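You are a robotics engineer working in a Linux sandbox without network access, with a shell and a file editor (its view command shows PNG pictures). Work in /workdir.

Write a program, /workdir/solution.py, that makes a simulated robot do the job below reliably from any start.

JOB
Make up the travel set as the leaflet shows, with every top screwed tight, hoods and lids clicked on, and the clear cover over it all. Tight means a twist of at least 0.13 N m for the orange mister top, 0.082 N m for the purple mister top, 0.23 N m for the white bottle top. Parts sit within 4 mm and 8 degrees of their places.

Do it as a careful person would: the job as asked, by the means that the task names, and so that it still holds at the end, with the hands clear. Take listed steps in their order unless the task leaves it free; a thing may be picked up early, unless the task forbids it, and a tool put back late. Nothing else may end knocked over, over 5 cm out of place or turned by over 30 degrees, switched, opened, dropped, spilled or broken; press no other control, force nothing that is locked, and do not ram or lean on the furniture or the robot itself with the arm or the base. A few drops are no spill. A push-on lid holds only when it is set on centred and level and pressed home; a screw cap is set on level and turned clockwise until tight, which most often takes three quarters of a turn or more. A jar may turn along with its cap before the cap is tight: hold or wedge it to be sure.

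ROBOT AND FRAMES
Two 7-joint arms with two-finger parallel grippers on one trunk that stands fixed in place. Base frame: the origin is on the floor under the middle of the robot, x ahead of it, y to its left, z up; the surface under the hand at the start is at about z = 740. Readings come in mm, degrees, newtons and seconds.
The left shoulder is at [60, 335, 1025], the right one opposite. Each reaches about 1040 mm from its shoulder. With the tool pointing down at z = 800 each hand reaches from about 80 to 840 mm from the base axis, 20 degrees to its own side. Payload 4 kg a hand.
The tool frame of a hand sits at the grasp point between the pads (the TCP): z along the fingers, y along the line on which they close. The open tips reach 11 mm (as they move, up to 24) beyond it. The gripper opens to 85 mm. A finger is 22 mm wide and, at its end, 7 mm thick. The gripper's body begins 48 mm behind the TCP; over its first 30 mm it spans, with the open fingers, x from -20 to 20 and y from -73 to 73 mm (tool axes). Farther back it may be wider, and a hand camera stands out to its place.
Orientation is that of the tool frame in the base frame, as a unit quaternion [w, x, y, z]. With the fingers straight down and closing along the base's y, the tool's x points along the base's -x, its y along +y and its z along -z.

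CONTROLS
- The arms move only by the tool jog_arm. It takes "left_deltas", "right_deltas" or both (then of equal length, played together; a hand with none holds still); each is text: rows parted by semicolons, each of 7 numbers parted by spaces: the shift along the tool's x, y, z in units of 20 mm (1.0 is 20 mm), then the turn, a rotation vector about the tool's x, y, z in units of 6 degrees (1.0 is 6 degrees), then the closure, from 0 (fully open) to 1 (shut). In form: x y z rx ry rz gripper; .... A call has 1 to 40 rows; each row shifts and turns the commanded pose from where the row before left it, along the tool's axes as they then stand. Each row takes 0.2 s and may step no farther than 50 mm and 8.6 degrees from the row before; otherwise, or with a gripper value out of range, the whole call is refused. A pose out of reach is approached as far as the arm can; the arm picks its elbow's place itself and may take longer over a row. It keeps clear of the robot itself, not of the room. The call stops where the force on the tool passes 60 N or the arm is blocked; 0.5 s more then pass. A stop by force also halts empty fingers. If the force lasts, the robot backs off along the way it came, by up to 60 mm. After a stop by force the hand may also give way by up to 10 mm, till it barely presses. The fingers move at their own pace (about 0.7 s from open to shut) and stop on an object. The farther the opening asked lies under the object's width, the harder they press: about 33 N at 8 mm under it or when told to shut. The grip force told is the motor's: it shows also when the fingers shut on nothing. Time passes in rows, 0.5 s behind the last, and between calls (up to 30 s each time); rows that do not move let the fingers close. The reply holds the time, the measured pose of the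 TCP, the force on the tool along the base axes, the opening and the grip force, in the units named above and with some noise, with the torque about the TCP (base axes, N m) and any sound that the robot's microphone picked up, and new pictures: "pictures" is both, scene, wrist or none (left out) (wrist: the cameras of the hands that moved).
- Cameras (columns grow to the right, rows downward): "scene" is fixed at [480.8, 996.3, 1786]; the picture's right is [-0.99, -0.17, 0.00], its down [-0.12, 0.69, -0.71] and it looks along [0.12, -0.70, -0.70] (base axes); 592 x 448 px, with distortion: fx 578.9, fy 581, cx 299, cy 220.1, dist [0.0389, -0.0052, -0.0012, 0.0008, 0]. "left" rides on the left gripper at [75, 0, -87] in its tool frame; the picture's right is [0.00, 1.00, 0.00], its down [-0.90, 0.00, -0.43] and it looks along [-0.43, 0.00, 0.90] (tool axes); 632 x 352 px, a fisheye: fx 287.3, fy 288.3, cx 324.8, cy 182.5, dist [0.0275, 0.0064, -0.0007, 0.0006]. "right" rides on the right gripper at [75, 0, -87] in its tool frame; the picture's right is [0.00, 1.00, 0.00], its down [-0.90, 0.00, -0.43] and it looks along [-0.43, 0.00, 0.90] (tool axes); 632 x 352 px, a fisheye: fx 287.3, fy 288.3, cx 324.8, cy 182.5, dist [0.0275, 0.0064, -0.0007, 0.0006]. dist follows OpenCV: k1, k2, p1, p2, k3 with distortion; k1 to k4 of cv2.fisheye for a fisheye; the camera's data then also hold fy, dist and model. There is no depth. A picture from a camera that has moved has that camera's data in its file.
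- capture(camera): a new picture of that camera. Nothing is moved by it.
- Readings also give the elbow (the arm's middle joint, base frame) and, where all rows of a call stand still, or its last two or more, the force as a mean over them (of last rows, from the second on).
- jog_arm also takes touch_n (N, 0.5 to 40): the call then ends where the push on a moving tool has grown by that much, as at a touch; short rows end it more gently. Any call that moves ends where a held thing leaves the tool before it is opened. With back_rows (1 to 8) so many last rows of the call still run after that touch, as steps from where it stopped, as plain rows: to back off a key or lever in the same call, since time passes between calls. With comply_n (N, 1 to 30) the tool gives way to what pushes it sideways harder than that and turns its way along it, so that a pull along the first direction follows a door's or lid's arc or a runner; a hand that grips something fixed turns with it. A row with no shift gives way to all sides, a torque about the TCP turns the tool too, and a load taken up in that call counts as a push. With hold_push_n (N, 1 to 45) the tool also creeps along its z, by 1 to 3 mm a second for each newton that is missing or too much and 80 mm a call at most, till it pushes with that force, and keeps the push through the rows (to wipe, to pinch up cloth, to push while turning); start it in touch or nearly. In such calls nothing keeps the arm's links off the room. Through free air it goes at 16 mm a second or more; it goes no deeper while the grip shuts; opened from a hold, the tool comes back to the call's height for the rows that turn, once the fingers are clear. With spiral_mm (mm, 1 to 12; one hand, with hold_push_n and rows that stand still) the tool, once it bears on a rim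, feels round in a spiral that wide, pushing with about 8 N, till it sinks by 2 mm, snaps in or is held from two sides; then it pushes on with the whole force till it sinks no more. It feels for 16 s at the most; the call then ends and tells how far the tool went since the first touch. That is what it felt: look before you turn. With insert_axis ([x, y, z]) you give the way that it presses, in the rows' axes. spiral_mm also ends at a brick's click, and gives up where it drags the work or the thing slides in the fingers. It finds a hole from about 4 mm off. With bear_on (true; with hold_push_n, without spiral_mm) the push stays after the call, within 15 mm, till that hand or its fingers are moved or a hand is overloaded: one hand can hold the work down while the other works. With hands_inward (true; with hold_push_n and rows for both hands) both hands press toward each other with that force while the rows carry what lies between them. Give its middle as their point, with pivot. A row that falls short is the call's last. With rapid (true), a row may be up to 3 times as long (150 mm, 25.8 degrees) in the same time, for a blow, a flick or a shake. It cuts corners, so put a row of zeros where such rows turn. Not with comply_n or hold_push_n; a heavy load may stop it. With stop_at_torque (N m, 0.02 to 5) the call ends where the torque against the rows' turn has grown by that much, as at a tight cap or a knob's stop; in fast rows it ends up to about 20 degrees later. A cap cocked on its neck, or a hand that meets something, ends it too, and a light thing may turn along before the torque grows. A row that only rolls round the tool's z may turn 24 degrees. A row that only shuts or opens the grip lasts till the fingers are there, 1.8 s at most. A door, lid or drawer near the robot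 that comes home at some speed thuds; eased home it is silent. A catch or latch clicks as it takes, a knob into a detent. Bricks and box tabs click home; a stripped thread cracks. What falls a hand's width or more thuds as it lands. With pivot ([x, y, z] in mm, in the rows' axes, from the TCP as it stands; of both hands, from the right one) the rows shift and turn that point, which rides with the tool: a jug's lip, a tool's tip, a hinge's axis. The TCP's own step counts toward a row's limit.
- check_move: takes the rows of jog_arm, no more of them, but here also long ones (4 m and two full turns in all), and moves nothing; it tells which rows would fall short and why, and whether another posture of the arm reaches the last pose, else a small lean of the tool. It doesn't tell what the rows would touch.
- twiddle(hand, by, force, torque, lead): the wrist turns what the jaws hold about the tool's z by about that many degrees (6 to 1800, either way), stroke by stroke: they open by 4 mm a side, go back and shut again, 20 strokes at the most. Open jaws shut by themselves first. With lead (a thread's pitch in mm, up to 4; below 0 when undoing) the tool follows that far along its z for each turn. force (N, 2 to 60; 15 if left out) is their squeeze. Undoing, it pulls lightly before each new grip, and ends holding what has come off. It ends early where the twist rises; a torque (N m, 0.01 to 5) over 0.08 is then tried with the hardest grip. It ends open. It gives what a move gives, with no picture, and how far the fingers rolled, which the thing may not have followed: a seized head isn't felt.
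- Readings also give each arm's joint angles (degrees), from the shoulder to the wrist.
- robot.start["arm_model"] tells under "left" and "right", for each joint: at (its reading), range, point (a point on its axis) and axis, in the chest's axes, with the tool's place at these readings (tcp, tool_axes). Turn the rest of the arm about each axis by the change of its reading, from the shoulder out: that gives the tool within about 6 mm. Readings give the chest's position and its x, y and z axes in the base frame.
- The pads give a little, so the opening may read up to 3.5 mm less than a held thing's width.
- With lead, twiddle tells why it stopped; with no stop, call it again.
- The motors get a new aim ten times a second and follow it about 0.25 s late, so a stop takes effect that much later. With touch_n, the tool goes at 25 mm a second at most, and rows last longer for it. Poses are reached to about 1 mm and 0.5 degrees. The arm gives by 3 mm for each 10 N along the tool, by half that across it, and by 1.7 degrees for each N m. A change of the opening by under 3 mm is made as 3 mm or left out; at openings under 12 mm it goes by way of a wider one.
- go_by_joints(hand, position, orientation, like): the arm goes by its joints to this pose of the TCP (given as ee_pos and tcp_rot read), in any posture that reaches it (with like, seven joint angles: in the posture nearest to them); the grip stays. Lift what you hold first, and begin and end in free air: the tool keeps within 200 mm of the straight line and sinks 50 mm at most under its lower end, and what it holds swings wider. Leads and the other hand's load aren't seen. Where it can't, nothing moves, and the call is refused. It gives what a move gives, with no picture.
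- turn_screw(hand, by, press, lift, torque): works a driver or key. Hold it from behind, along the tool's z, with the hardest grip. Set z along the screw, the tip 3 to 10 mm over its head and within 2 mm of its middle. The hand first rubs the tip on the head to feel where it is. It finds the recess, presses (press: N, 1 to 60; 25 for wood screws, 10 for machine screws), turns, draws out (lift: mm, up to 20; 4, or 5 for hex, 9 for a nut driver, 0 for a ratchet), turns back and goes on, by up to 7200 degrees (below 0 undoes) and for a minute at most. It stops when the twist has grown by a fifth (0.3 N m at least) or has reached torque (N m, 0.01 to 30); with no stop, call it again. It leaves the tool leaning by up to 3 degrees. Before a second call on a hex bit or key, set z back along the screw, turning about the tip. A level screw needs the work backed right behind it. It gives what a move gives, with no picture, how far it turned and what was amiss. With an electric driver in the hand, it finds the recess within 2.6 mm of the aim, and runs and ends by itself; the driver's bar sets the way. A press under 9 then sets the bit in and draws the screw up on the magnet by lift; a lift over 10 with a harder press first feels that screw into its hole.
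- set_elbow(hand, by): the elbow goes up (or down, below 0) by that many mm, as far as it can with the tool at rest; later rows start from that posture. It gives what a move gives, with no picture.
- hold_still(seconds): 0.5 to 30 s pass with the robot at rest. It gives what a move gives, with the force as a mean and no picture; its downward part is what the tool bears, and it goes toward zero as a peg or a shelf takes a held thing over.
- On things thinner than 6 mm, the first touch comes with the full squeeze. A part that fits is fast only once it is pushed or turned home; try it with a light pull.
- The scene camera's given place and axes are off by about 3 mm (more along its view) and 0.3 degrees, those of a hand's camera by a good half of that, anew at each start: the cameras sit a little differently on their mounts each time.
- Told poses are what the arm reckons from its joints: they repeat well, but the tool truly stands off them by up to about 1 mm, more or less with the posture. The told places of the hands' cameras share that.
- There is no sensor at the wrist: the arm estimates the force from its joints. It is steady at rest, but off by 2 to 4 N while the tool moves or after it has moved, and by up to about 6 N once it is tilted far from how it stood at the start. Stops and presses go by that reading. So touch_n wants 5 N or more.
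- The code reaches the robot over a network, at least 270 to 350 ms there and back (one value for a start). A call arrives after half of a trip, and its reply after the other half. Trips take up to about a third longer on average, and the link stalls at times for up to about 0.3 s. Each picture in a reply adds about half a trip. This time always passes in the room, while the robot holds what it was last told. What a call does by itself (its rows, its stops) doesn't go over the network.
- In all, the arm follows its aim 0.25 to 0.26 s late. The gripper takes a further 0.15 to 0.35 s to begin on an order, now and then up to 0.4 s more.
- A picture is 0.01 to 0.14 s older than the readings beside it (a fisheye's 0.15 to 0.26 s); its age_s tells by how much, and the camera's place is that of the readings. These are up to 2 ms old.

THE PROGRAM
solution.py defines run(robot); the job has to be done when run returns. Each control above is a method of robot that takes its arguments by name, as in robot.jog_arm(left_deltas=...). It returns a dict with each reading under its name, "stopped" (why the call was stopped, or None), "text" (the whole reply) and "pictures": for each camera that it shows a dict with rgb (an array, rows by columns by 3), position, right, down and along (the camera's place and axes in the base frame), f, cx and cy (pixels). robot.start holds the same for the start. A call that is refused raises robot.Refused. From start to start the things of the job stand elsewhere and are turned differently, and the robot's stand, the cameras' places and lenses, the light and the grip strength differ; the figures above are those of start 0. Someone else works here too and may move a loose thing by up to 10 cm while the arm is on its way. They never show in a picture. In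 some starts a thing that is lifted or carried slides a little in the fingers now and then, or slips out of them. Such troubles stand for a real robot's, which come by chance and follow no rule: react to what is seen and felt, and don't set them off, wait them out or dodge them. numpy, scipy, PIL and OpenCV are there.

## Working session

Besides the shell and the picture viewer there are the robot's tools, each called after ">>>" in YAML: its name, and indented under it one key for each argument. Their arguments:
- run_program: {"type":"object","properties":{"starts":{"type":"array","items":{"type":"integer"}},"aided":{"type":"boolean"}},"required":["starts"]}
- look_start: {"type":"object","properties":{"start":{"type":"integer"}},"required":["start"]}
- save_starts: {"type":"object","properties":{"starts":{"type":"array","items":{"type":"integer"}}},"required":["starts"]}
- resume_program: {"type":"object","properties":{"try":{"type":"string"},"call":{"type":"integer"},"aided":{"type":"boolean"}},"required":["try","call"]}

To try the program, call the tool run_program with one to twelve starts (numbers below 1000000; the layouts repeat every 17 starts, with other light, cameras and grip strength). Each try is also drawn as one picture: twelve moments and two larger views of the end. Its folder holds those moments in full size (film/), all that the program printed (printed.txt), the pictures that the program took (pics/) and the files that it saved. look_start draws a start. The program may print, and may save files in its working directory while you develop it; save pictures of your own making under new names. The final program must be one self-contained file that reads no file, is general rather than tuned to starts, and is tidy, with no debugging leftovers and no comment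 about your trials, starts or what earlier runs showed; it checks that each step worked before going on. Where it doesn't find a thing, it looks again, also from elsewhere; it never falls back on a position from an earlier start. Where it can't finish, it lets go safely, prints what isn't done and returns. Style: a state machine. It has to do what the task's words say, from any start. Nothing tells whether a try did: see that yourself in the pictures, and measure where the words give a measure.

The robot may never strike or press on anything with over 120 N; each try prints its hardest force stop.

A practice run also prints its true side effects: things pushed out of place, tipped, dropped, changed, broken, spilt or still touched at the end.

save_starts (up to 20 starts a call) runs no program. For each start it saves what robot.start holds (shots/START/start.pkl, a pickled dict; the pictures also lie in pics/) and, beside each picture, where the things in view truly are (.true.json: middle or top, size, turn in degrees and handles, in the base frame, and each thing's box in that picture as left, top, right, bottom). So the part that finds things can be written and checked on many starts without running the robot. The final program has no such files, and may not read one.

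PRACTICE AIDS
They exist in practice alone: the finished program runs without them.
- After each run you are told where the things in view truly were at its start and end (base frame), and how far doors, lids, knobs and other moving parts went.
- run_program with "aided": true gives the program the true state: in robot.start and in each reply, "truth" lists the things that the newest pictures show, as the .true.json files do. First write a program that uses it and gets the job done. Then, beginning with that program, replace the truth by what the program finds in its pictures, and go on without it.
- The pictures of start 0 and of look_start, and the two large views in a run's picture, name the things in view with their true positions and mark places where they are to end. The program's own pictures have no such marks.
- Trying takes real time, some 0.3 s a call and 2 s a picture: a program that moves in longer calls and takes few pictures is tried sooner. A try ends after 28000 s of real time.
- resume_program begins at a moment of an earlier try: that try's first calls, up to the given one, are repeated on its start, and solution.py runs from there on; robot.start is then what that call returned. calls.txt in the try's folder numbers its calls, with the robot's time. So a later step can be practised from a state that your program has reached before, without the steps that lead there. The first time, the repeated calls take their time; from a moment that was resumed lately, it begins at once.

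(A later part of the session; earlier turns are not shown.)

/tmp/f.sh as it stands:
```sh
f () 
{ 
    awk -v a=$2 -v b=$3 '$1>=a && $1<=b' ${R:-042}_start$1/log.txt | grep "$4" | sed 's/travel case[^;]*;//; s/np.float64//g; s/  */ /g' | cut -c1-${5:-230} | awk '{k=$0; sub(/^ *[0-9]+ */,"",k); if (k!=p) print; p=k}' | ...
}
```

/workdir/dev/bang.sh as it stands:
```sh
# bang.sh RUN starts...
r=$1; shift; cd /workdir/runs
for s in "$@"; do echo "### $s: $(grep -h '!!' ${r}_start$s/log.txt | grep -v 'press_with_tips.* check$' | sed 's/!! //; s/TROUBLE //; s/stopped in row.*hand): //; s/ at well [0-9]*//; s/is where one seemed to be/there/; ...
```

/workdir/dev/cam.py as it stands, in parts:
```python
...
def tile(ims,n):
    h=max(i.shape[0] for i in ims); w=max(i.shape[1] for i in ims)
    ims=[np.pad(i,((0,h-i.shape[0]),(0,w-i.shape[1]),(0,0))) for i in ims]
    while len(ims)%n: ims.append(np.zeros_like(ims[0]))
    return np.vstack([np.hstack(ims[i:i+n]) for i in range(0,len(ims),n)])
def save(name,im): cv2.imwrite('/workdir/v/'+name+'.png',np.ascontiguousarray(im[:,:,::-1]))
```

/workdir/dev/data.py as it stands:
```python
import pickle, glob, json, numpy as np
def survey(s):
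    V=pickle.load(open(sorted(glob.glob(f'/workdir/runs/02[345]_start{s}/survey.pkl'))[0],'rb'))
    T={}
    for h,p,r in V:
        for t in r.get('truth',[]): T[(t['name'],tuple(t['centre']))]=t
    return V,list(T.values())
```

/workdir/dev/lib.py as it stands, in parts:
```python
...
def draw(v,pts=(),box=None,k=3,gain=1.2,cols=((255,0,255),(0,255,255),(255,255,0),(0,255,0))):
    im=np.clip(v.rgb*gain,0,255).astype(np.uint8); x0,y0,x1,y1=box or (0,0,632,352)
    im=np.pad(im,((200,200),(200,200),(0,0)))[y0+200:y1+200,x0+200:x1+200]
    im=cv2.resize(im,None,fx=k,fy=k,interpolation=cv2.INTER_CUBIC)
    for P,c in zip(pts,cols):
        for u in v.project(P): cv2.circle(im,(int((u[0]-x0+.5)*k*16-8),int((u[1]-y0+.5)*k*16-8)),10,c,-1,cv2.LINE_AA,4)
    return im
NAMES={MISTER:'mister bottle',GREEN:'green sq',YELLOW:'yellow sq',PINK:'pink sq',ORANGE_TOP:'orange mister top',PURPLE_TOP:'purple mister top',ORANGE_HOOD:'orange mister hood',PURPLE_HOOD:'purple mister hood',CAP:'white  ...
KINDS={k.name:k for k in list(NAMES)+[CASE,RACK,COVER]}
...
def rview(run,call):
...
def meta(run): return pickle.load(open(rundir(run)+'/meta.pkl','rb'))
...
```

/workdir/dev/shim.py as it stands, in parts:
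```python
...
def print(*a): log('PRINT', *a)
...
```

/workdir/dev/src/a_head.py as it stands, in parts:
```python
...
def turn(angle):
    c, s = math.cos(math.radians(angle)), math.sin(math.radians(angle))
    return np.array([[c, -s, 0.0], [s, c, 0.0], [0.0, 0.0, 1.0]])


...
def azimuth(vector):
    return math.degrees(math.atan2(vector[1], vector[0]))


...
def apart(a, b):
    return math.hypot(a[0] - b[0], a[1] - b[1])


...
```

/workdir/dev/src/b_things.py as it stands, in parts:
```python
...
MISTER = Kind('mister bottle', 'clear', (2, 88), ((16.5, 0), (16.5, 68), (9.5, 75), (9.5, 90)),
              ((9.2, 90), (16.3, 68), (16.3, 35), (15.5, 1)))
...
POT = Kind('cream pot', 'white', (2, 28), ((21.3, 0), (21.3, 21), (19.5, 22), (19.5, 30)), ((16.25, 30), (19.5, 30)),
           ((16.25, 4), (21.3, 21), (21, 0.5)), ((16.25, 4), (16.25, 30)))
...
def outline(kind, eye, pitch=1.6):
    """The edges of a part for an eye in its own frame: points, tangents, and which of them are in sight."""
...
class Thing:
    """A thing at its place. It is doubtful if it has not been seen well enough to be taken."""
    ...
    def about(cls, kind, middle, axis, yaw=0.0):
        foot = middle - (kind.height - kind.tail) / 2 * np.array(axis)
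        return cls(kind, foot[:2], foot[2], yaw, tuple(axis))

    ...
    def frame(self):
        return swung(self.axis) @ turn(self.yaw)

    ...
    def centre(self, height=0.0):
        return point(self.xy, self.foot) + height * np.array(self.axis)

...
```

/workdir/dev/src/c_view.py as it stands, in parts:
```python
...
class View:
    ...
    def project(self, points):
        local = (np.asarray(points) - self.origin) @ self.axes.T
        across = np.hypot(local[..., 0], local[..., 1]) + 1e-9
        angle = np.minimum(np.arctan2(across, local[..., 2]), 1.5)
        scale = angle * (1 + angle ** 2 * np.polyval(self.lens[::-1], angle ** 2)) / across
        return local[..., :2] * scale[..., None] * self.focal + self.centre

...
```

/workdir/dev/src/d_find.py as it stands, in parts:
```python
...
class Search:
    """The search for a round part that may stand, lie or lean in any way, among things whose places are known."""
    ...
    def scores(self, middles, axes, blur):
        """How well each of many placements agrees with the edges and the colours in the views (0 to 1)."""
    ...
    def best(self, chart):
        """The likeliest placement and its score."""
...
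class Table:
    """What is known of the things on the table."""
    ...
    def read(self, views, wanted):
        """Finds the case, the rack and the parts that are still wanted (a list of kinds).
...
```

```bash
cd /workdir/runs; R=043; . /tmp/f.sh; bash ../dev/bang.sh 043 26 27 29 30 33 34 37; f 27 80 92 '.' 230 200 | grep -v 'PRINT' | sed 's/\["stopped in row.*hand): //' | tail -22; grep -h '^ *9[3-9] .*truth\|^ *10[0-3] .*truth' 043_start27/log.txt | cut -c1-200 | head -5; echo; f 34 14 24 '.' 230 200 | grep -v 'PRINT' | tail -16
```

```text
### 26: 510 aim the left arm stopped: the held thing left the tool; the commanded pose is no |598 insert the funnel does not go in |598 put_aside funnel deliver
### 27: 90 aim the right arm stopped: the held thing left the tool; the commanded pose is n |112 inspect no yellow bottle there x7
### 29: 250 approach the orange hood is not where it was seen
### 30: 591 approach the pot lid is not where it was seen
### 33: 629 insert the funnel does not go in |629 put_aside funnel deliver
### 34: 22 aim the left arm stopped: the held thing left the tool; the commanded pose is no |47 approach the mister bottle is not where it was seen |86 choose NOROOM mister bottle x2 |136 grip the fingers did not close on the mister bottle |158 choose NOROOM mister bottle x2 |200 inspect no mister bottle there |222 choose NOROOM mister bottle |251 grip the hand touched something on its way down
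### 37: 262 grip the fingers did not close on the orange hood
 81 fit green bot(739.0,60.3,748.0 y-77.3 ax0.0,0.0) -> green bot(739.1,60.4,747.9 y-77.3 ax0.5,0.1) top [739.8 60.58 833.93] s0.91
 81 == choose yellow bottle at well 4
 81 plan right yellow bo(538.0,-132.0,740.0 y0.0 ax0.0,0.0) take [ 538. -132. 795.] h-9.0 l37.0 r0.0 leave [752.2 1.7 803. ] h25.9 l37.0 r0.0 Hold(lean=37, height=55, short=0.0) 
 81 == approach yellow bottle at well 4
 82 . jog r 215s [739.1 60.5 949. ] h30.4 l36.8 r-0.1 F [2.4, 1.3, -3.0] o 59.3 0.1 J 
 83 . go_ r 219s [ 537.7 -132.6 950.6] h-8.9 l37.1 r-0.1 F [-0.2, 1.0, -0.7] o 59.3 0.1 J [ 14 23 -33 113 68 43 -102] 
 84 . jog r 221s [ 537.7 -132.3 950.3] h-8.9 l37.1 r-0.1 F [-0.3, 1.1, -0.6] o 49.2 0.1 J 
 84 truth mister bottle [713, 178] y-44 t0 [748, 838]; mister bottle [726, 120] y-84 t0 [748, 838]; green squeeze [740, 61] y-99 t0 [748, 834]; yellow squeez [537, -133] y-80 t0 [740, 826]; pink squeeze [562, -36] y-100 t0 [740, 8
 85 . jog r 223s [ 537.7 -131.4 847.4] h-8.9 l37.1 r-0.1 F [1.4, 1.0, -0.2] o 49.2 0.1 J 
 85 truth mister bottle [713, 178] y-44 t0 [748, 838]; mister bottle [726, 120] y-84 t0 [748, 838]; green squeeze [740, 61] y-99 t0 [748, 834]; yellow squeez [537, -133] y-80 t0 [740, 826]; pink squeeze [562, -36] y-100 t0 [740, 8
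 85 fit yellow bo(534.4,-132.8,740.0 y0.0 ax0.0,0.0) -> yellow bo(536.8,-132.9,740.0 y0.0 ax0.0,0.0) top [ 536.81 -132.87 825.99] s0.89
 85 == grip yellow bottle at well 4
 86 . jog r 225s [ 536.8 -132.3 845.6] h-9.0 l37.1 r-0.0 F [1.7, 0.9, -1.0] o 49.2 0.1 J 
 87 . jog r 228s [ 536.6 -132.5 794.1] h-8.9 l37.1 r-0.1 F [2.0, 1.5, 0.3] o 49.2 0.0 J {'touch_n': 8} 
 88 . jog r 230s [ 536.5 -132.5 794.3] h-9.4 l37.1 r-0.1 F [2.0, 1.5, 0.2] o 35.3 35.1 J 
 88 == aim yellow bottle at well 4
 89 . jog r 232s [ 536.5 -132.1 824.8] h-9.4 l37.0 r0.0 F [1.4, 0.6, -0.1] o 35.3 34.9 J 
 90 . jog r 233s [ 576.1 -106.6 836.3] h-1.1 l36.8 r-0.1 F [0.0, 1.8, -1.0] o 24.5 0.1 J ['stopped in row 5 (right hand): the held thing left the tool; the commanded pose is now the measured one']
 90 !! TROUBLE aim the right arm stopped: stopped in row 5 (right hand): the held thing left the tool; the commanded pose is now the measured one
 90 == recover yellow bottle at well 4
 91 . jog r 234s [ 576.2 -106.4 836.3] h-1.2 l36.8 r0.0 F [0.1, 1.8, -1.3] o 27.1 0.0 J ['heard: thud, thud']
 92 . jog r 237s [ 575.8 -106.4 950.4] h-1.2 l36.8 r0.0 F [1.6, 2.0, -0.9] o 27.1 0.1 J 
  95     truth travel case [709, 54] y-77 t0 [740, 770]; mister bottle [713, 178] y-44 t0 [748, 838]; mister bottle [726, 120] y-84 t0 [748, 838]; green squeeze [740, 61] y-99 t0 [748, 834]; yellow sq
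  96     truth travel case [709, 54] y-77 t0 [740, 770]; mister bottle [713, 178] y-44 t0 [748, 838]; mister bottle [726, 120] y-84 t0 [748, 838]; green squeeze [740, 61] y-99 t0 [748, 834]; yellow sq
  97     truth travel case [709, 54] y-77 t0 [740, 770]; mister bottle [713, 178] y-44 t0 [748, 838]; mister bottle [726, 120] y-84 t0 [748, 838]; green squeeze [740, 61] y-99 t0 [748, 834]; yellow sq
  98     truth travel case [709, 54] y-77 t0 [740, 770]; mister bottle [713, 178] y-44 t0 [748, 838]; mister bottle [726, 120] y-84 t0 [748, 838]; green squeeze [740, 61] y-99 t0 [748, 834]; yellow sq
 102     truth travel case [709, 54] y-77 t0 [740, 770]; mister bottle [713, 178] y-44 t0 [748, 838]; mister bottle [726, 120] y-84 t0 [748, 838]; green squeeze [740, 61] y-99 t0 [748, 834]; yellow sq

 16 . jog l 73s [ 631.9 -172.1 949.8] h-41.7 l37.1 r0.2 F [-1.7, 1.7, 0.8] o 46.3 0.1 J 
 16 truth mister bottle [632, -172] y-102 t0 [740, 830]; mister bottle [641, -237] y-86 t0 [740, 830]
 17 . jog l 75s [ 630.6 -172. 851.7] h-41.7 l36.7 r-0.1 F [-1.5, 1.4, -2.2] o 46.3 0.2 J 
 17 truth mister bottle [632, -172] y-102 t0 [740, 830]; mister bottle [641, -237] y-86 t0 [740, 830]
 17 fit mister bo(635.6,-172.7,740.0 y0.0 ax0.0,0.0) -> mister bo(634.0,-172.0,740.0 y0.0 ax-0.0,-0.0) top [ 633.98 -172.01 829.96] s0.59
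 17 == grip mister bottle at well 1
 18 . jog l 77s [ 633.3 -171.6 849.9] h-41.7 l36.9 r-0.2 F [-2.2, 0.7, -0.7] o 46.3 0.0 J 
 19 . jog l 80s [ 632.7 -172.4 799.3] h-41.7 l36.9 r-0.2 F [0.3, 2.9, 0.7] o 46.3 0.1 J {'touch_n': 8} 
 20 . jog l 82s [ 632.8 -172.1 799.8] h-41.7 l36.9 r-0.2 F [0.3, 2.7, 0.8] o 32.4 38.5 J 
 20 == aim mister bottle at well 1
 21 . jog l 83s [ 633.3 -171.3 829.5] h-41.6 l36.8 r-0.1 F [-0.6, 1.9, 0.4] o 32.4 38.3 J 
 22 . jog l 88s [731.4 161.5 837.9] h-14.9 l36.8 r-0.0 F [-0.8, 3.3, 1.1] o 21.6 0.0 J ['stopped in row 20 (left hand): the held thing left the tool; the commanded pose is now the measured one']
 22 !! TROUBLE aim the left arm stopped: stopped in row 20 (left hand): the held thing left the tool; the commanded pose is now the measured one
 22 == recover mister bottle at well 1
 23 . jog l 89s [731.3 161.2 838. ] h-14.9 l36.8 r-0.0 F [-0.6, 2.5, 1.2] o 24.5 0.2 J 
 24 . jog l 91s [731.7 161.8 949.7] h-14.9 l36.7 r0.1 F [0.1, 3.9, -0.9] o 24.5 0.2 J 
```

```bash
cd /workdir/runs; grep -v '  \. \|PRINT\|case case' 043_start34/log.txt | awk '$1>=22' | sed 's/travel case[^;]*;//; s/np.float64//g; s/  */ /g; s/world .*\(mister bo([^)]*)\).*/world \1/' | awk '{k=$0; sub(/^ *[0-9]+ */,"",k); if (k!=p) print; p=k}' | cut -c1-260 | head -75
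```

```text
 22 !! TROUBLE aim the left arm stopped: stopped in row 20 (left hand): the held thing left the tool; the commanded pose is now the measured one
 22 == recover mister bottle at well 1
 25 == survey mister bottle at well 1
 27 truth mister bottle [629, 168] y-86 t90 [734, 780]; mister bottle [641, -237] y-86 t0 [740, 830]
 37 search mister bottle mister bo(879.1,-7.8,822.4 y127.9 t148 az38) 0.151
 37 world mister bo(879.1,-7.8,822.4 y127.9 t148 az38 ?)
 37 == choose mister bottle at well 1
 37 == inspect mister bottle at well 1
 40 truth mister bottle [629, 168] y-86 t90 [734, 780]; mister bottle [641, -237] y-86 t0 [740, 830]
 43 search mister bottle mister bo(920.1,52.7,747.4 y-53.4 t12 az-143) 0.133
 43 fit mister bo(920.1,52.7,747.4 y-53.4 t12 az-143) -> mister bo(920.0,52.8,747.8 y-50.8 t13 az-142) top [904.49 40.81 835.64] s0.36
 43 inspected choose mister bo(912.3,46.8,740.0 y0.0 ax0.0,0.0)
 43 == choose mister bottle at well 1
 43 plan left mister bo(912.3,46.8,740.0 y0.0 ax0.0,0.0) take [912.3 46.8 800. ] h-18.7 l37.0 r0.0 leave [776.8 148.8 808. ] h-14.6 l37.0 r0.0 Hold(lean=37, height=60, short=0.0) 
 43 == approach mister bottle at well 1
 46 truth mister bottle [629, 168] y-86 t90 [734, 780]; mister bottle [641, -237] y-86 t0 [740, 830]
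 47 fit mister bo(913.0,50.5,740.0 y0.0 ax0.0,0.0) -> mister bo(914.1,50.1,740.0 y0.0 ax0.0,0.0) top [914.08 50.06 829.98] s0.33
 47 !! TROUBLE approach the mister bottle is not where it was seen
 47 == recover mister bottle at well 1
 50 == survey mister bottle at well 1
 52 truth mister bottle [629, 168] y-86 t90 [734, 780]; mister bottle [641, -237] y-86 t0 [740, 830]
 62 search mister bottle mister bo(920.0,30.2,753.3 y-39.1 t58 az-129) 0.162
 62 world mister bo(920.0,30.2,753.3 y-39.1 t58 az-129 ?)
 62 == choose mister bottle at well 1
 62 == inspect mister bottle at well 1
 65 truth mister bottle [629, 168] y-86 t90 [734, 780]; mister bottle [641, -237] y-86 t0 [740, 830]
 68 search mister bottle mister bo(944.1,33.5,876.7 y130.7 t141 az41) 0.133
 68 fit mister bo(944.1,33.5,876.7 y130.7 t141 az41) -> mister bo(944.1,33.5,876.6 y130.7 t141 az41) top [987.27 70.85 807.01] s0.36
 68 inspected choose mister bo(944.1,33.5,876.6 y130.7 t141 az41)
 68 == choose mister bottle at well 1
 68 plan left mister bo(640.0,-238.0,740.0 y0.0 ax0.0,0.0) take [ 640. -238. 800.] h-44.7 l37.0 r0.0 leave [776.3 150.4 808. ] h-14.5 l37.0 r0.0 Hold(lean=37, height=60, short=0.0) 
 68 == approach mister bottle at well 1
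 71 truth mister bottle [629, 168] y-86 t90 [734, 780]; mister bottle [641, -237] y-86 t0 [740, 830]
 72 fit mister bo(640.7,-238.3,740.0 y0.0 ax0.0,0.0) -> mister bo(641.4,-237.2,740.0 y0.0 ax0.0,-0.0) top [ 641.46 -237.23 829.97] s0.60
 72 == grip mister bottle at well 1
 75 == aim mister bottle at well 1
 78 truth mister bottle [629, 168] y-86 t90 [734, 780]; mister bottle [730, 163] y-56 t0 [776, 866]
 78 fit mister bo(730.8,162.5,775.4 y30.2 ax0.0,0.1) -> mister bo(731.1,162.2,775.3 y30.2 ax-0.1,0.2) top [731.01 162.48 865.29] s0.49
 78 == insert mister bottle at well 1
 82 == release mister bottle at well 1
 84 == check mister bottle at well 1
 86 truth mister bottle [629, 168] y-86 t90 [734, 780]; mister bottle [775, 150] y-56 t0 [748, 838]
 86 fit mister bo(774.8,150.9,748.0 y-95.6 ax0.0,0.0) -> mister bo(774.9,151.6,748.0 y-95.6 ax-0.3,-0.5) top [774.35 150.8 837.95] s0.57
 86 == choose mister bottle at well 2
 86 !! TROUBLE choose no hand has room or reach for the mister bottle
 86 == recover mister bottle at well 2
 89 == survey mister bottle at well 2
 91 truth mister bottle [629, 168] y-86 t90 [734, 780]; mister bottle [775, 150] y-56 t0 [748, 838]
 101 search mister bottle mister bo(869.1,-0.4,836.9 y110.6 t150 az21) 0.134
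 101 world mister bo(775.5,149.4,748.0 y-95.6 ax0.0,0.0)
 101 == choose mister bottle at well 2
 101 == inspect mister bottle at well 2
 104 truth mister bottle [629, 168] y-86 t90 [734, 780]; mister bottle [775, 150] y-56 t0 [748, 838]
 107 search mister bottle mister bo(899.2,-59.1,778.9 y188.1 t46 az98) 0.140
 107 fit mister bo(899.2,-59.1,778.9 y188.1 t46 az98) -> mister bo(900.1,-59.7,780.4 y188.5 t47 az99) top [889.98 5.39 841.71] s0.35
 107 inspected choose mister bo(900.1,-59.7,780.4 y188.5 t47 az99)
 107 == choose mister bottle at well 2
 107 !! TROUBLE choose no hand has room or reach for the mister bottle
 107 == recover mister bottle at well 2
 110 == survey mister bottle at well 2
 112 truth mister bottle [629, 168] y-86 t90 [734, 780]; mister bottle [775, 150] y-56 t0 [748, 838]
 122 world mister bo(775.7,149.0,748.0 y-95.6 ax0.0,0.0)
 122 == choose mister bottle at well 2
 122 == inspect mister bottle at well 2
 125 truth mister bottle [629, 168] y-86 t90 [734, 780]; mister bottle [775, 150] y-56 t0 [748, 838]
 128 search mister bottle mister bo(669.7,174.5,747.6 y-73.3 t29 az-165) 0.100
 128 fit mister bo(669.7,174.5,747.6 y-73.3 t29 az-165) -> mister bo(669.4,174.4,748.1 y-73.5 t29 az-165) top [627.09 162.81 826.72] s0.33
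 128 inspected choose mister bo(669.4,174.4,748.0 y-73.5 t29 az-165)
 128 == choose mister bottle at well 2
 128 plan right mister bo(669.4,174.4,748.0 y-73.5 t29 az-165) take [655.1 172. 794.2] h25.3 l43.8 r0.0 leave [ 624.6 -172.2 787.3] h16.1 l15.0 r0.0 Hold(lean=15, height=(47.333333333333336), short=(-10.0)) VIA mister bo(615.0,-175.0,740.0 y0.0 ax-0.0,-0.0)
 128 == approach mister bottle at well 2
 132 truth mister bottle [629, 168] y-86 t90 [734, 780]; mister bottle [775, 150] y-56 t0 [748, 838]
 133 fit mister bo(669.4,174.4,748.0 y-73.5 t29 az-165) -> mister bo(669.1,171.0,747.7 y-76.6 t29 az-169) top [626.87 162.92 826.83] s0.35
 133 == grip mister bottle at well 2
 136 !! TROUBLE grip the fingers did not close on the mister bottle
```

```bash
cd /workdir/runs; for f in */log.txt; do awk -v f=${f%/log.txt} '/ == /{st=$3; step=""; for(i=4;i<=NF;i++) step=step" "$i} /!! DROP/{d=$1} /\. .*held thing left/{ l=$0; sub(/.*stopped in row /,"",l); split(l,a," "); print f, $1, st, step, "row", a[1], $5, $6,$7,$8,$9}' $f; done | awk '!seen[$0]++' | head -70
```

```text
036_start1 207 aim  purple mister top at well 2 row 4 553s [ 722.12 -186.4 929.7
039_start18 120 aim  orange mister top at well 1 row 5 290s [ 719.9 -249. 940.5]
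039_start19 197 set_down  orange mister top at well 1 row 1 424s [ 768. -238. 850.8]
040_start18 117 show  dropper at well 9 row 21 309s [ 636. -117.3 978.6]
041_start10 1145 aim  spatula at well 10 row 11 2954s [ 726.8 -164. 898.1]
041_start13 1169 aim  spatula at well 10 row 9 3040s [ 725. -228.4 898.5]
041_start8 1322 aim  spatula at well 10 row 12 3262s [ 682.9 -181.8 850.
041_start9 1308 insert  spatula at well 10 row 8 3366s [636.9 -96.9 820.4] h-1.1
042_start17 429 set_down  white bottle top at well 3 row 8 1071s [610.1 -70.3 778.8] h98.2
042_start17 785 aim  pot lid at well 6 row 3 2082s [730.9 276.3 788. ]
042_start25 22 aim  mister bottle at well 1 row 5 80s [ 672.1 -133. 842.1]
043_start26 510 aim  pot lid at well 6 row 1 1406s [650.9 258.2 790.8] h24.8
043_start27 90 aim  yellow bottle at well 4 row 5 233s [ 576.1 -106.6 836.3]
043_start34 22 aim  mister bottle at well 1 row 20 88s [731.4 161.5 837.9] h-14.9
```

```bash
cd /workdir; cat > /tmp/a.py <<'E'
exec(open('/workdir/dev/lib.py').read())
R='043_start34/'
ims=[cv2.resize(np.clip(rview(R,c).rgb*1.2,0,255).astype(np.uint8),None,fx=1.3,fy=1.3) for c in (34,35,36,37,28,29)]
save('a',np.vstack([np.hstack(ims[i:i+2]) for i in (0,2,4)]))
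E
python /tmp/a.py
```

```text
(no output)
```

View /workdir/v/a.png

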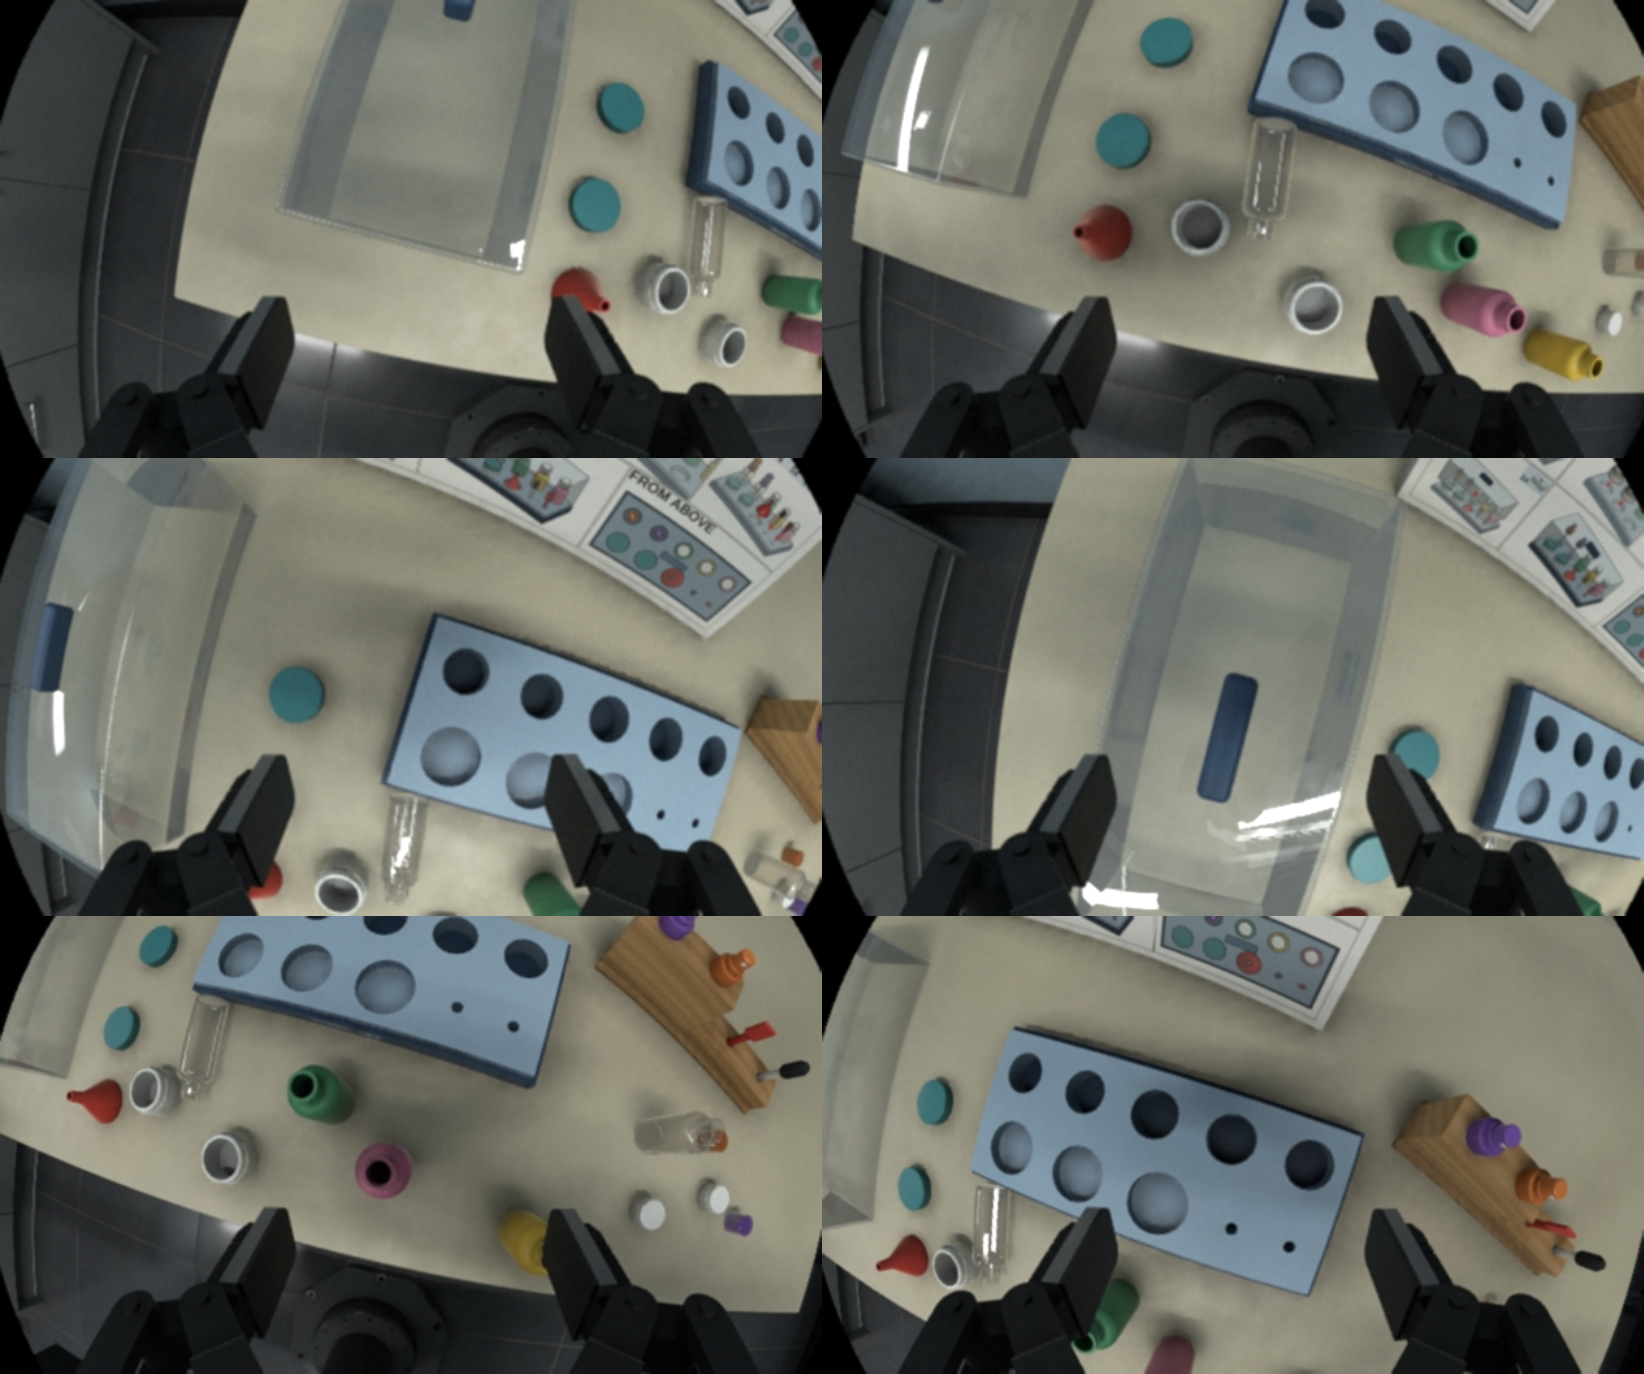

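```bash
cd /workdir; cat dev/t_read.py; echo ------; cat dev/t_exam.py; echo -----; cat dev/t_plan.py; echo ----; cat dev/t_fall.py
```

```text
exec(open('/workdir/dev/lib.py').read())
import time
SC={}
_pk=Chart.peaks
for s in map(int,sys.argv[1:]):
    V,T=sviews(s); tb=Table(); t0=time.time(); rec=[]
    def pk(self,score,count,spacing):
        r=_pk(self,score,count+1,spacing)
        if self is Table.FRONT: rec.append('/'.join('%.2f'%x[1] for x in r[-2:]))
        return r[:count]
    Chart.peaks=pk
    tb.read(V,[st.kind for st in STEPS]); out=[]
    W=world(s)
    for t in tb.things():
        c=[x for x in T if NAMES.get(t.kind,t.kind.name if t.kind is not CASE else 'travel case') in x['name'] and (t.kind is not POT or 'lid' not in x['name'])]
        d=min([apart(x['centre'],t.xy) for x in c]+[999]); d2=min([apart(w.xy,t.xy) for w in W if w.kind is t.kind]+[999])
        if min(d,d2)>4: out.append('%s %s d%.0f/%.0f'%(t.kind.name,t.xy.round(),d,d2))
    print(s,len(tb.things()),'%.0fs'%(time.time()-t0),'rack %.0f'%tb.rack.yaw,[round(w.yaw) for w in W if w.kind is RACK],[x['yaw'] for x in T if 'spatula' in x['name']][:1],out,' '.join(rec))
------
exec(open('/workdir/dev/lib.py').read())
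from multiprocessing import Pool
ht = lambda t: Thing(KINDS[t[0]], np.array(t[1]), *t[2:])
def T(t): return '(%.0f,%.0f,%.0f y%.0f t%.0f az%.0f)' % (*t.middle[:2], t.foot, t.yaw % 180, t.tilt, azimuth(t.axis))
def one(job):
    run, (calls, name, things, c, r, s, truth) = job
    try: views = [rview(run, c) for c in calls]
    except Exception as e: return None
    tb = Table(); th = [ht(t) for t in things]; tb.case, tb.rack, tb.loose = th[0], th[1], th[2:]
    kind = KINDS[name]; part = Thing.about(kind, point(c, 770), UP); tb.loose.append(part)
    key = NAMES[kind]; t = min([t for t in truth if key in t['name']] or [None], key=lambda t: t and apart(t['centre'], c))
    S = []; global best_fit
    bf = best_fit
    def spy(*a, **k): r = bf(*a, **k); S.append(r[1]); return r
    best_fit = spy
    try: out = T(tb.examine(views, part))
    except Trouble as e: out = 'NONE'
    best_fit = bf
    return '%s %d %s %s s%.2f | %s' % (run[:-1].replace('_start','/'), calls[-1], name[:9], out, S[0] if S else 0, t and ('%s y%d t%d z%d' % ([round(x) for x in t['centre'][:2]], t['yaw'] % 180, t['tilt'], t['foot_top_z'][0])))
jobs = []
for d in sorted(glob.glob('/workdir/runs/%s_*' % sys.argv[1])):
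    run = d.split('/')[-1] + '/'; seen = set()
    for e in meta(run).get('searches', []):
        key = (e[1], tuple(np.round(np.array(e[3]) / 25)))
        if len(e[0]) == 4 and any(k in e[1] for k in sys.argv[2:]) and key not in seen: seen.add(key); jobs.append((run, e))
with Pool(2) as p:
    for r in p.imap(one, jobs):
        if r: print(r)
-----
exec(open('/workdir/dev/lib.py').read())
import time
for s in map(int,sys.argv[1:]):
    W=[t for t in world(s) if t.xy[0]<850]; case=W[0]; out=[]; t0=time.time()
    for st in STEPS:
        goal=Thing(st.kind,case.xy if st.well is None else case.at(*WELLS[st.well][:2]),st.seat,case.yaw)
        c=sorted([t for t in W if t.kind is st.kind and t.in_order],key=lambda p:apart(p.xy,goal.xy))
        if not c: out.append('-'); continue
        for part,tilts in [(p,()) for p in c]+[(p,GRASPS[st.kind].tilts) for p in c]:
            p=plan_transfer(part,goal,[t for t in W if t is not part],tilts)
            if p: break
        txt='FAIL' if not p else '%s%d%s'%(p.side[0],p.take.lean,'' if p.end is goal else ' VIA t%d'%p.end.tilt)+('' if p.hold.short==0 and p.hold.height==GRASPS[st.kind].height else ' ODD')
        W.remove(part); W.append(goal)
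        if st.twist:
            try:
                side,a,b,hold=plan_screwing(goal,case,W); txt+='[%s%d %d]'%(side[0],a.lean,a.heading-b.heading)
            except Trouble: txt+=' [FAIL]'
        if st.home: goal.foot=st.home
        out.append(txt)
    print(s,'%.0fs'%(time.time()-t0),' '.join(out),flush=True)
----
exec(open('/workdir/dev/lib.py').read())
import time
def case(seed):
    r = np.random.default_rng(seed); s = seed % 17; i = r.integers(19)
    W = [t for t in world(s) if t.xy[0] < 850]; case = W[0]
    for st in STEPS[:i + 1]:
        goal = Thing(st.kind, case.at(*WELLS[st.well][:2]), st.home or st.seat, case.yaw)
        c = sorted([t for t in W if t.kind is st.kind and t.in_order], key=lambda p: apart(p.xy, goal.xy))
        if not c: return None
        W.remove(c[0])
        if st is not STEPS[i]: W.append(goal)
    goal.foot = st.seat; kind = st.kind
    for _ in range(200):
        tilt = 180 if kind in (CAP, POT, LID, *HOODS) and r.random() < 0.4 else 110 if kind is FUNNEL else 90
        if kind is LID: tilt = 180
        part = tilted(kind, tilt, float(r.uniform(0, 360))); part = replace(part, xy=part.xy + c[0].xy + r.uniform() * (goal.xy - c[0].xy) + r.normal(size=2) * 50)
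        if part.middle[0] > TABLE_EDGE and min(o.distance(part.surface()).min() for o in W) > 0: break
    return s, part, goal, W
if __name__ == '__main__':
  for seed in range(int(sys.argv[1]), int(sys.argv[2])):
    c = case(seed)
    if not c: continue
    s, part, goal, W = c; g = GRASPS[part.kind]; t0 = time.time()
    p = plan_transfer(part, goal, W, g.tilts)
    near = sorted((round(float(o.distance(part.surface()).min())), o.kind.name[:8]) for o in W)[:2]
    print(seed, part.kind.name, '(%.0f,%.0f) t%.0f az%.0f' % (*part.middle[:2], part.tilt, azimuth(part.axis)), near, 'OK' if p else 'NOCHAIN' if ways_to_take(part, g.possible, W) else 'NOWAY', '%.0fs' % (time.time() - t0), flush=True)
```

```bash
cd /workdir; cat > /tmp/a.py <<'E'
exec(open('/workdir/dev/lib.py').read())
from collections import defaultdict
for d in sorted(glob.glob('/workdir/runs/04[123]_start*')):
    R=d.split('/')[-1]; out=[]
    for calls,name,things,c,res,score,truth in meta(R).get('searches',[]):
        if len(calls)<8: continue
        kind=KINDS[name]; T=[t for t in truth or [] if NAMES[kind] in t['name'] and (kind is not POT or 'lid' not in t['name'])]
        known=[t for t in things if t[0]==name]
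        T=[t for t in T if not any(apart(k[1],t['centre'])<8 for k in known)]
        if res is None: out.append('%s:none'%name[:8]); continue
        p=Thing(kind,np.array(res[1]),*res[2:])
        if not T: out.append('%s:?(%d,%d,%d|%.2f)'%(name[:8],*p.middle,score)); continue
        e=min(np.linalg.norm(p.middle-t['centre']) for t in T)
        if T[0]['centre'][2]<700: out.append('%s:floor'%name[:8]); continue
        out.append('%s:ok'%name[:8] if e<45 else '%s:BAD@%d(%d,%d,%d|%.2f) true%s'%(name[:8],calls[-1],*p.middle,score,[int(x) for x in T[0]['centre']]))
    o=[]
    for k,g in itertools.groupby(out): n=len(list(g)); o.append(k+(' x%d'%n if n>1 else ''))
    if o: print(R,' '.join(o)[:520])
E
python /tmp/a.py
```

```text
041_start0 orange h:ok orange h:BAD@652(550,35,752|0.19) true[605, 60, 752] funnel:BAD@1197(497,128,861|0.06) true[563, 290, 767] funnel:BAD@1217(901,2,777|0.05) true[563, 290, 767] funnel:floor x5
041_start10 orange m:ok spatula:ok x5
041_start11 orange h:ok x2
041_start12 mister b:ok x7 yellow b:ok
041_start13 funnel:ok spatula:ok x3
041_start14 mister b:BAD@38(895,44,809|0.17) true[658, -197, 757] purple h:ok x2
041_start5 pink bot:ok orange h:ok x4 orange h:BAD@460(757,-356,770|0.09) true[491, -328, 752] orange h:ok x2
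041_start6 green bo:ok purple m:ok x2 orange h:BAD@432(675,-231,751|0.21) true[669, -191, 881]
041_start7 orange m:ok x7 purple h:ok
041_start8 green bo:ok yellow b:ok spatula:ok
041_start9 orange m:ok x7 dropper:ok spatula:ok
042_start1 pot lid:?(891,72,744|0.45) dropper:ok
042_start15 purple m:ok orange h:BAD@872(755,-315,780|0.11) true[711, 1, 770] orange h:BAD@894(736,-307,782|0.12) true[711, 1, 770] orange h:BAD@916(747,-300,796|0.17) true[711, 1, 770] orange h:BAD@938(749,-284,775|0.13) true[711, 1, 770] orange h:BAD@960(722,-346,761|0.10) true[711, 1, 770] orange h:BAD@982(716,-347,776|0.19) true[711, 1, 770] orange h:BAD@1004(736,-347,757|0.20) true[711, 1, 770]
042_start17 spatula:ok
042_start19 green bo:ok
042_start20 pink bot:ok orange m:ok x2 orange h:?(529,-356,751|0.16)
042_start22 mister b:BAD@79(706,143,802|0.09) true[639, -308, 757] mister b:BAD@100(536,364,852|0.12) true[639, -308, 757] orange m:ok x2
042_start23 purple h:floor x7 white bo:?(490,103,811|0.36) white bo:?(894,-43,793|0.28) white bo:?(862,48,784|0.29) white bo:?(496,-155,870|0.34) funnel:ok spatula:ok
042_start24 green bo:ok x6 yellow b:floor x7
042_start25 mister b:BAD@37(903,-132,810|0.15) true[624, -165, 756] mister b:BAD@88(720,165,787|0.14) true[624, -165, 756] mister b:BAD@109(913,-135,782|0.15) true[624, -165, 756] mister b:BAD@131(897,-123,814|0.16) true[624, -165, 756] mister b:BAD@153(575,26,796|0.14) true[624, -165, 756] mister b:BAD@174(901,-142,803|0.14) true[624, -165, 756] mister b:BAD@196(896,-123,815|0.16) true[624, -165, 756] mister b:BAD@218(581,24,784|0.15) true[624, -165, 756] green bo:ok x8 yellow b:ok
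042_start4 funnel:floor x7 spatula:ok x7
043_start27 yellow b:floor x7
043_start34 mister b:BAD@37(898,6,784|0.15) true[629, 168, 757] mister b:BAD@62(896,0,777|0.16) true[629, 168, 757] mister b:BAD@101(890,7,797|0.13) true[629, 168, 757] mister b:BAD@151(891,-6,781|0.15) true[629, 168, 757] mister b:BAD@173(883,19,806|0.13) true[629, 168, 757] mister b:BAD@215(895,-1,776|0.15) true[629, 168, 757] mister b:BAD@237(885,-5,791|0.13) true[629, 168, 757]
```

```bash
cd /workdir; cat > /tmp/a.py <<'E'
exec(open('/workdir/dev/lib.py').read())
ht = lambda t: Thing(KINDS[t[0]], np.array(t[1]), *t[2:])
rows=[]
for R,end in (('043_start34/',37),('042_start25/',37),('042_start22/',79),('041_start14/',38)):
    calls,name,things,c,res,score,truth=[s for s in meta(R)['searches'] if s[0][-1]==end][0]
    V=[rview(R,c) for c in calls]; th=[ht(t) for t in things]
    t=[t for t in truth if 'mister bottle' in t['name'] and t['tilt']>45][0]
    S=Search(V,MISTER,th); mid=np.array(t['centre'],float)
    ax=np.array([turn(a)[:,0] for a in range(0,360,2)]); best=None
    for sh in itertools.product((-1.5,0,1.5),repeat=2):
        sc=S.scores(np.tile(mid+(*sh,0),(len(ax),1)),ax,0.9); i=np.argmax(sc)
        if best is None or sc[i]>best[0]: best=(sc[i],ax[i],mid+(*sh,0))
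    seeds=S.seeds(Table.REACHABLE); d=np.linalg.norm(seeds-mid,axis=1)
    print(R,'true score %.3f'%best[0],'az',azimuth(best[1]),'found %.3f'%score,'seed ranks near',np.nonzero(d<35)[0][:8], 'coarse',S.scores(best[2][None],best[1][None],4.0))
    order=np.argsort([apart(v.origin,mid) for v in V])[:2]; row=[]
    for i in order:
        v=S.views[i]; u=v.project(mid[None])[0].astype(int); box=(u[0]-100,u[1]-65,u[0]+100,u[1]+65)
        p=Thing.about(MISTER,best[2],best[1]); pts,_,sh=outline(MISTER,(v.origin-p.centre())@p.frame,3)
        row.append(draw(v,[p.centre()+pts[sh]@p.frame.T],box,k=2))
        w=copy.copy(v); w.rgb=np.dstack([S.maps[i][...,2]*200,S.maps[i][...,2]*200,(1-v.free)*100]); row.append(draw(w,(),box,k=2))
    rows.append(np.hstack(row))
save('a',np.vstack(rows))
E
python /tmp/a.py
```

```text
043_start34/ true score 0.099 az -176.00000000000003 found 0.151 seed ranks near [ 0  2  3  8 10 12 14 15] coarse [0.16]
042_start25/ true score 0.092 az 170.0 found 0.154 seed ranks near [ 0  2  4  5  6  7  8 11] coarse [0.13]
042_start22/ true score 0.054 az 48.00000000000001 found 0.088 seed ranks near [] coarse [0.06]
041_start14/ true score 0.107 az -87.99999999999999 found 0.169 seed ranks near [ 0  1  3  4  5  8 16 20] coarse [0.15]
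```

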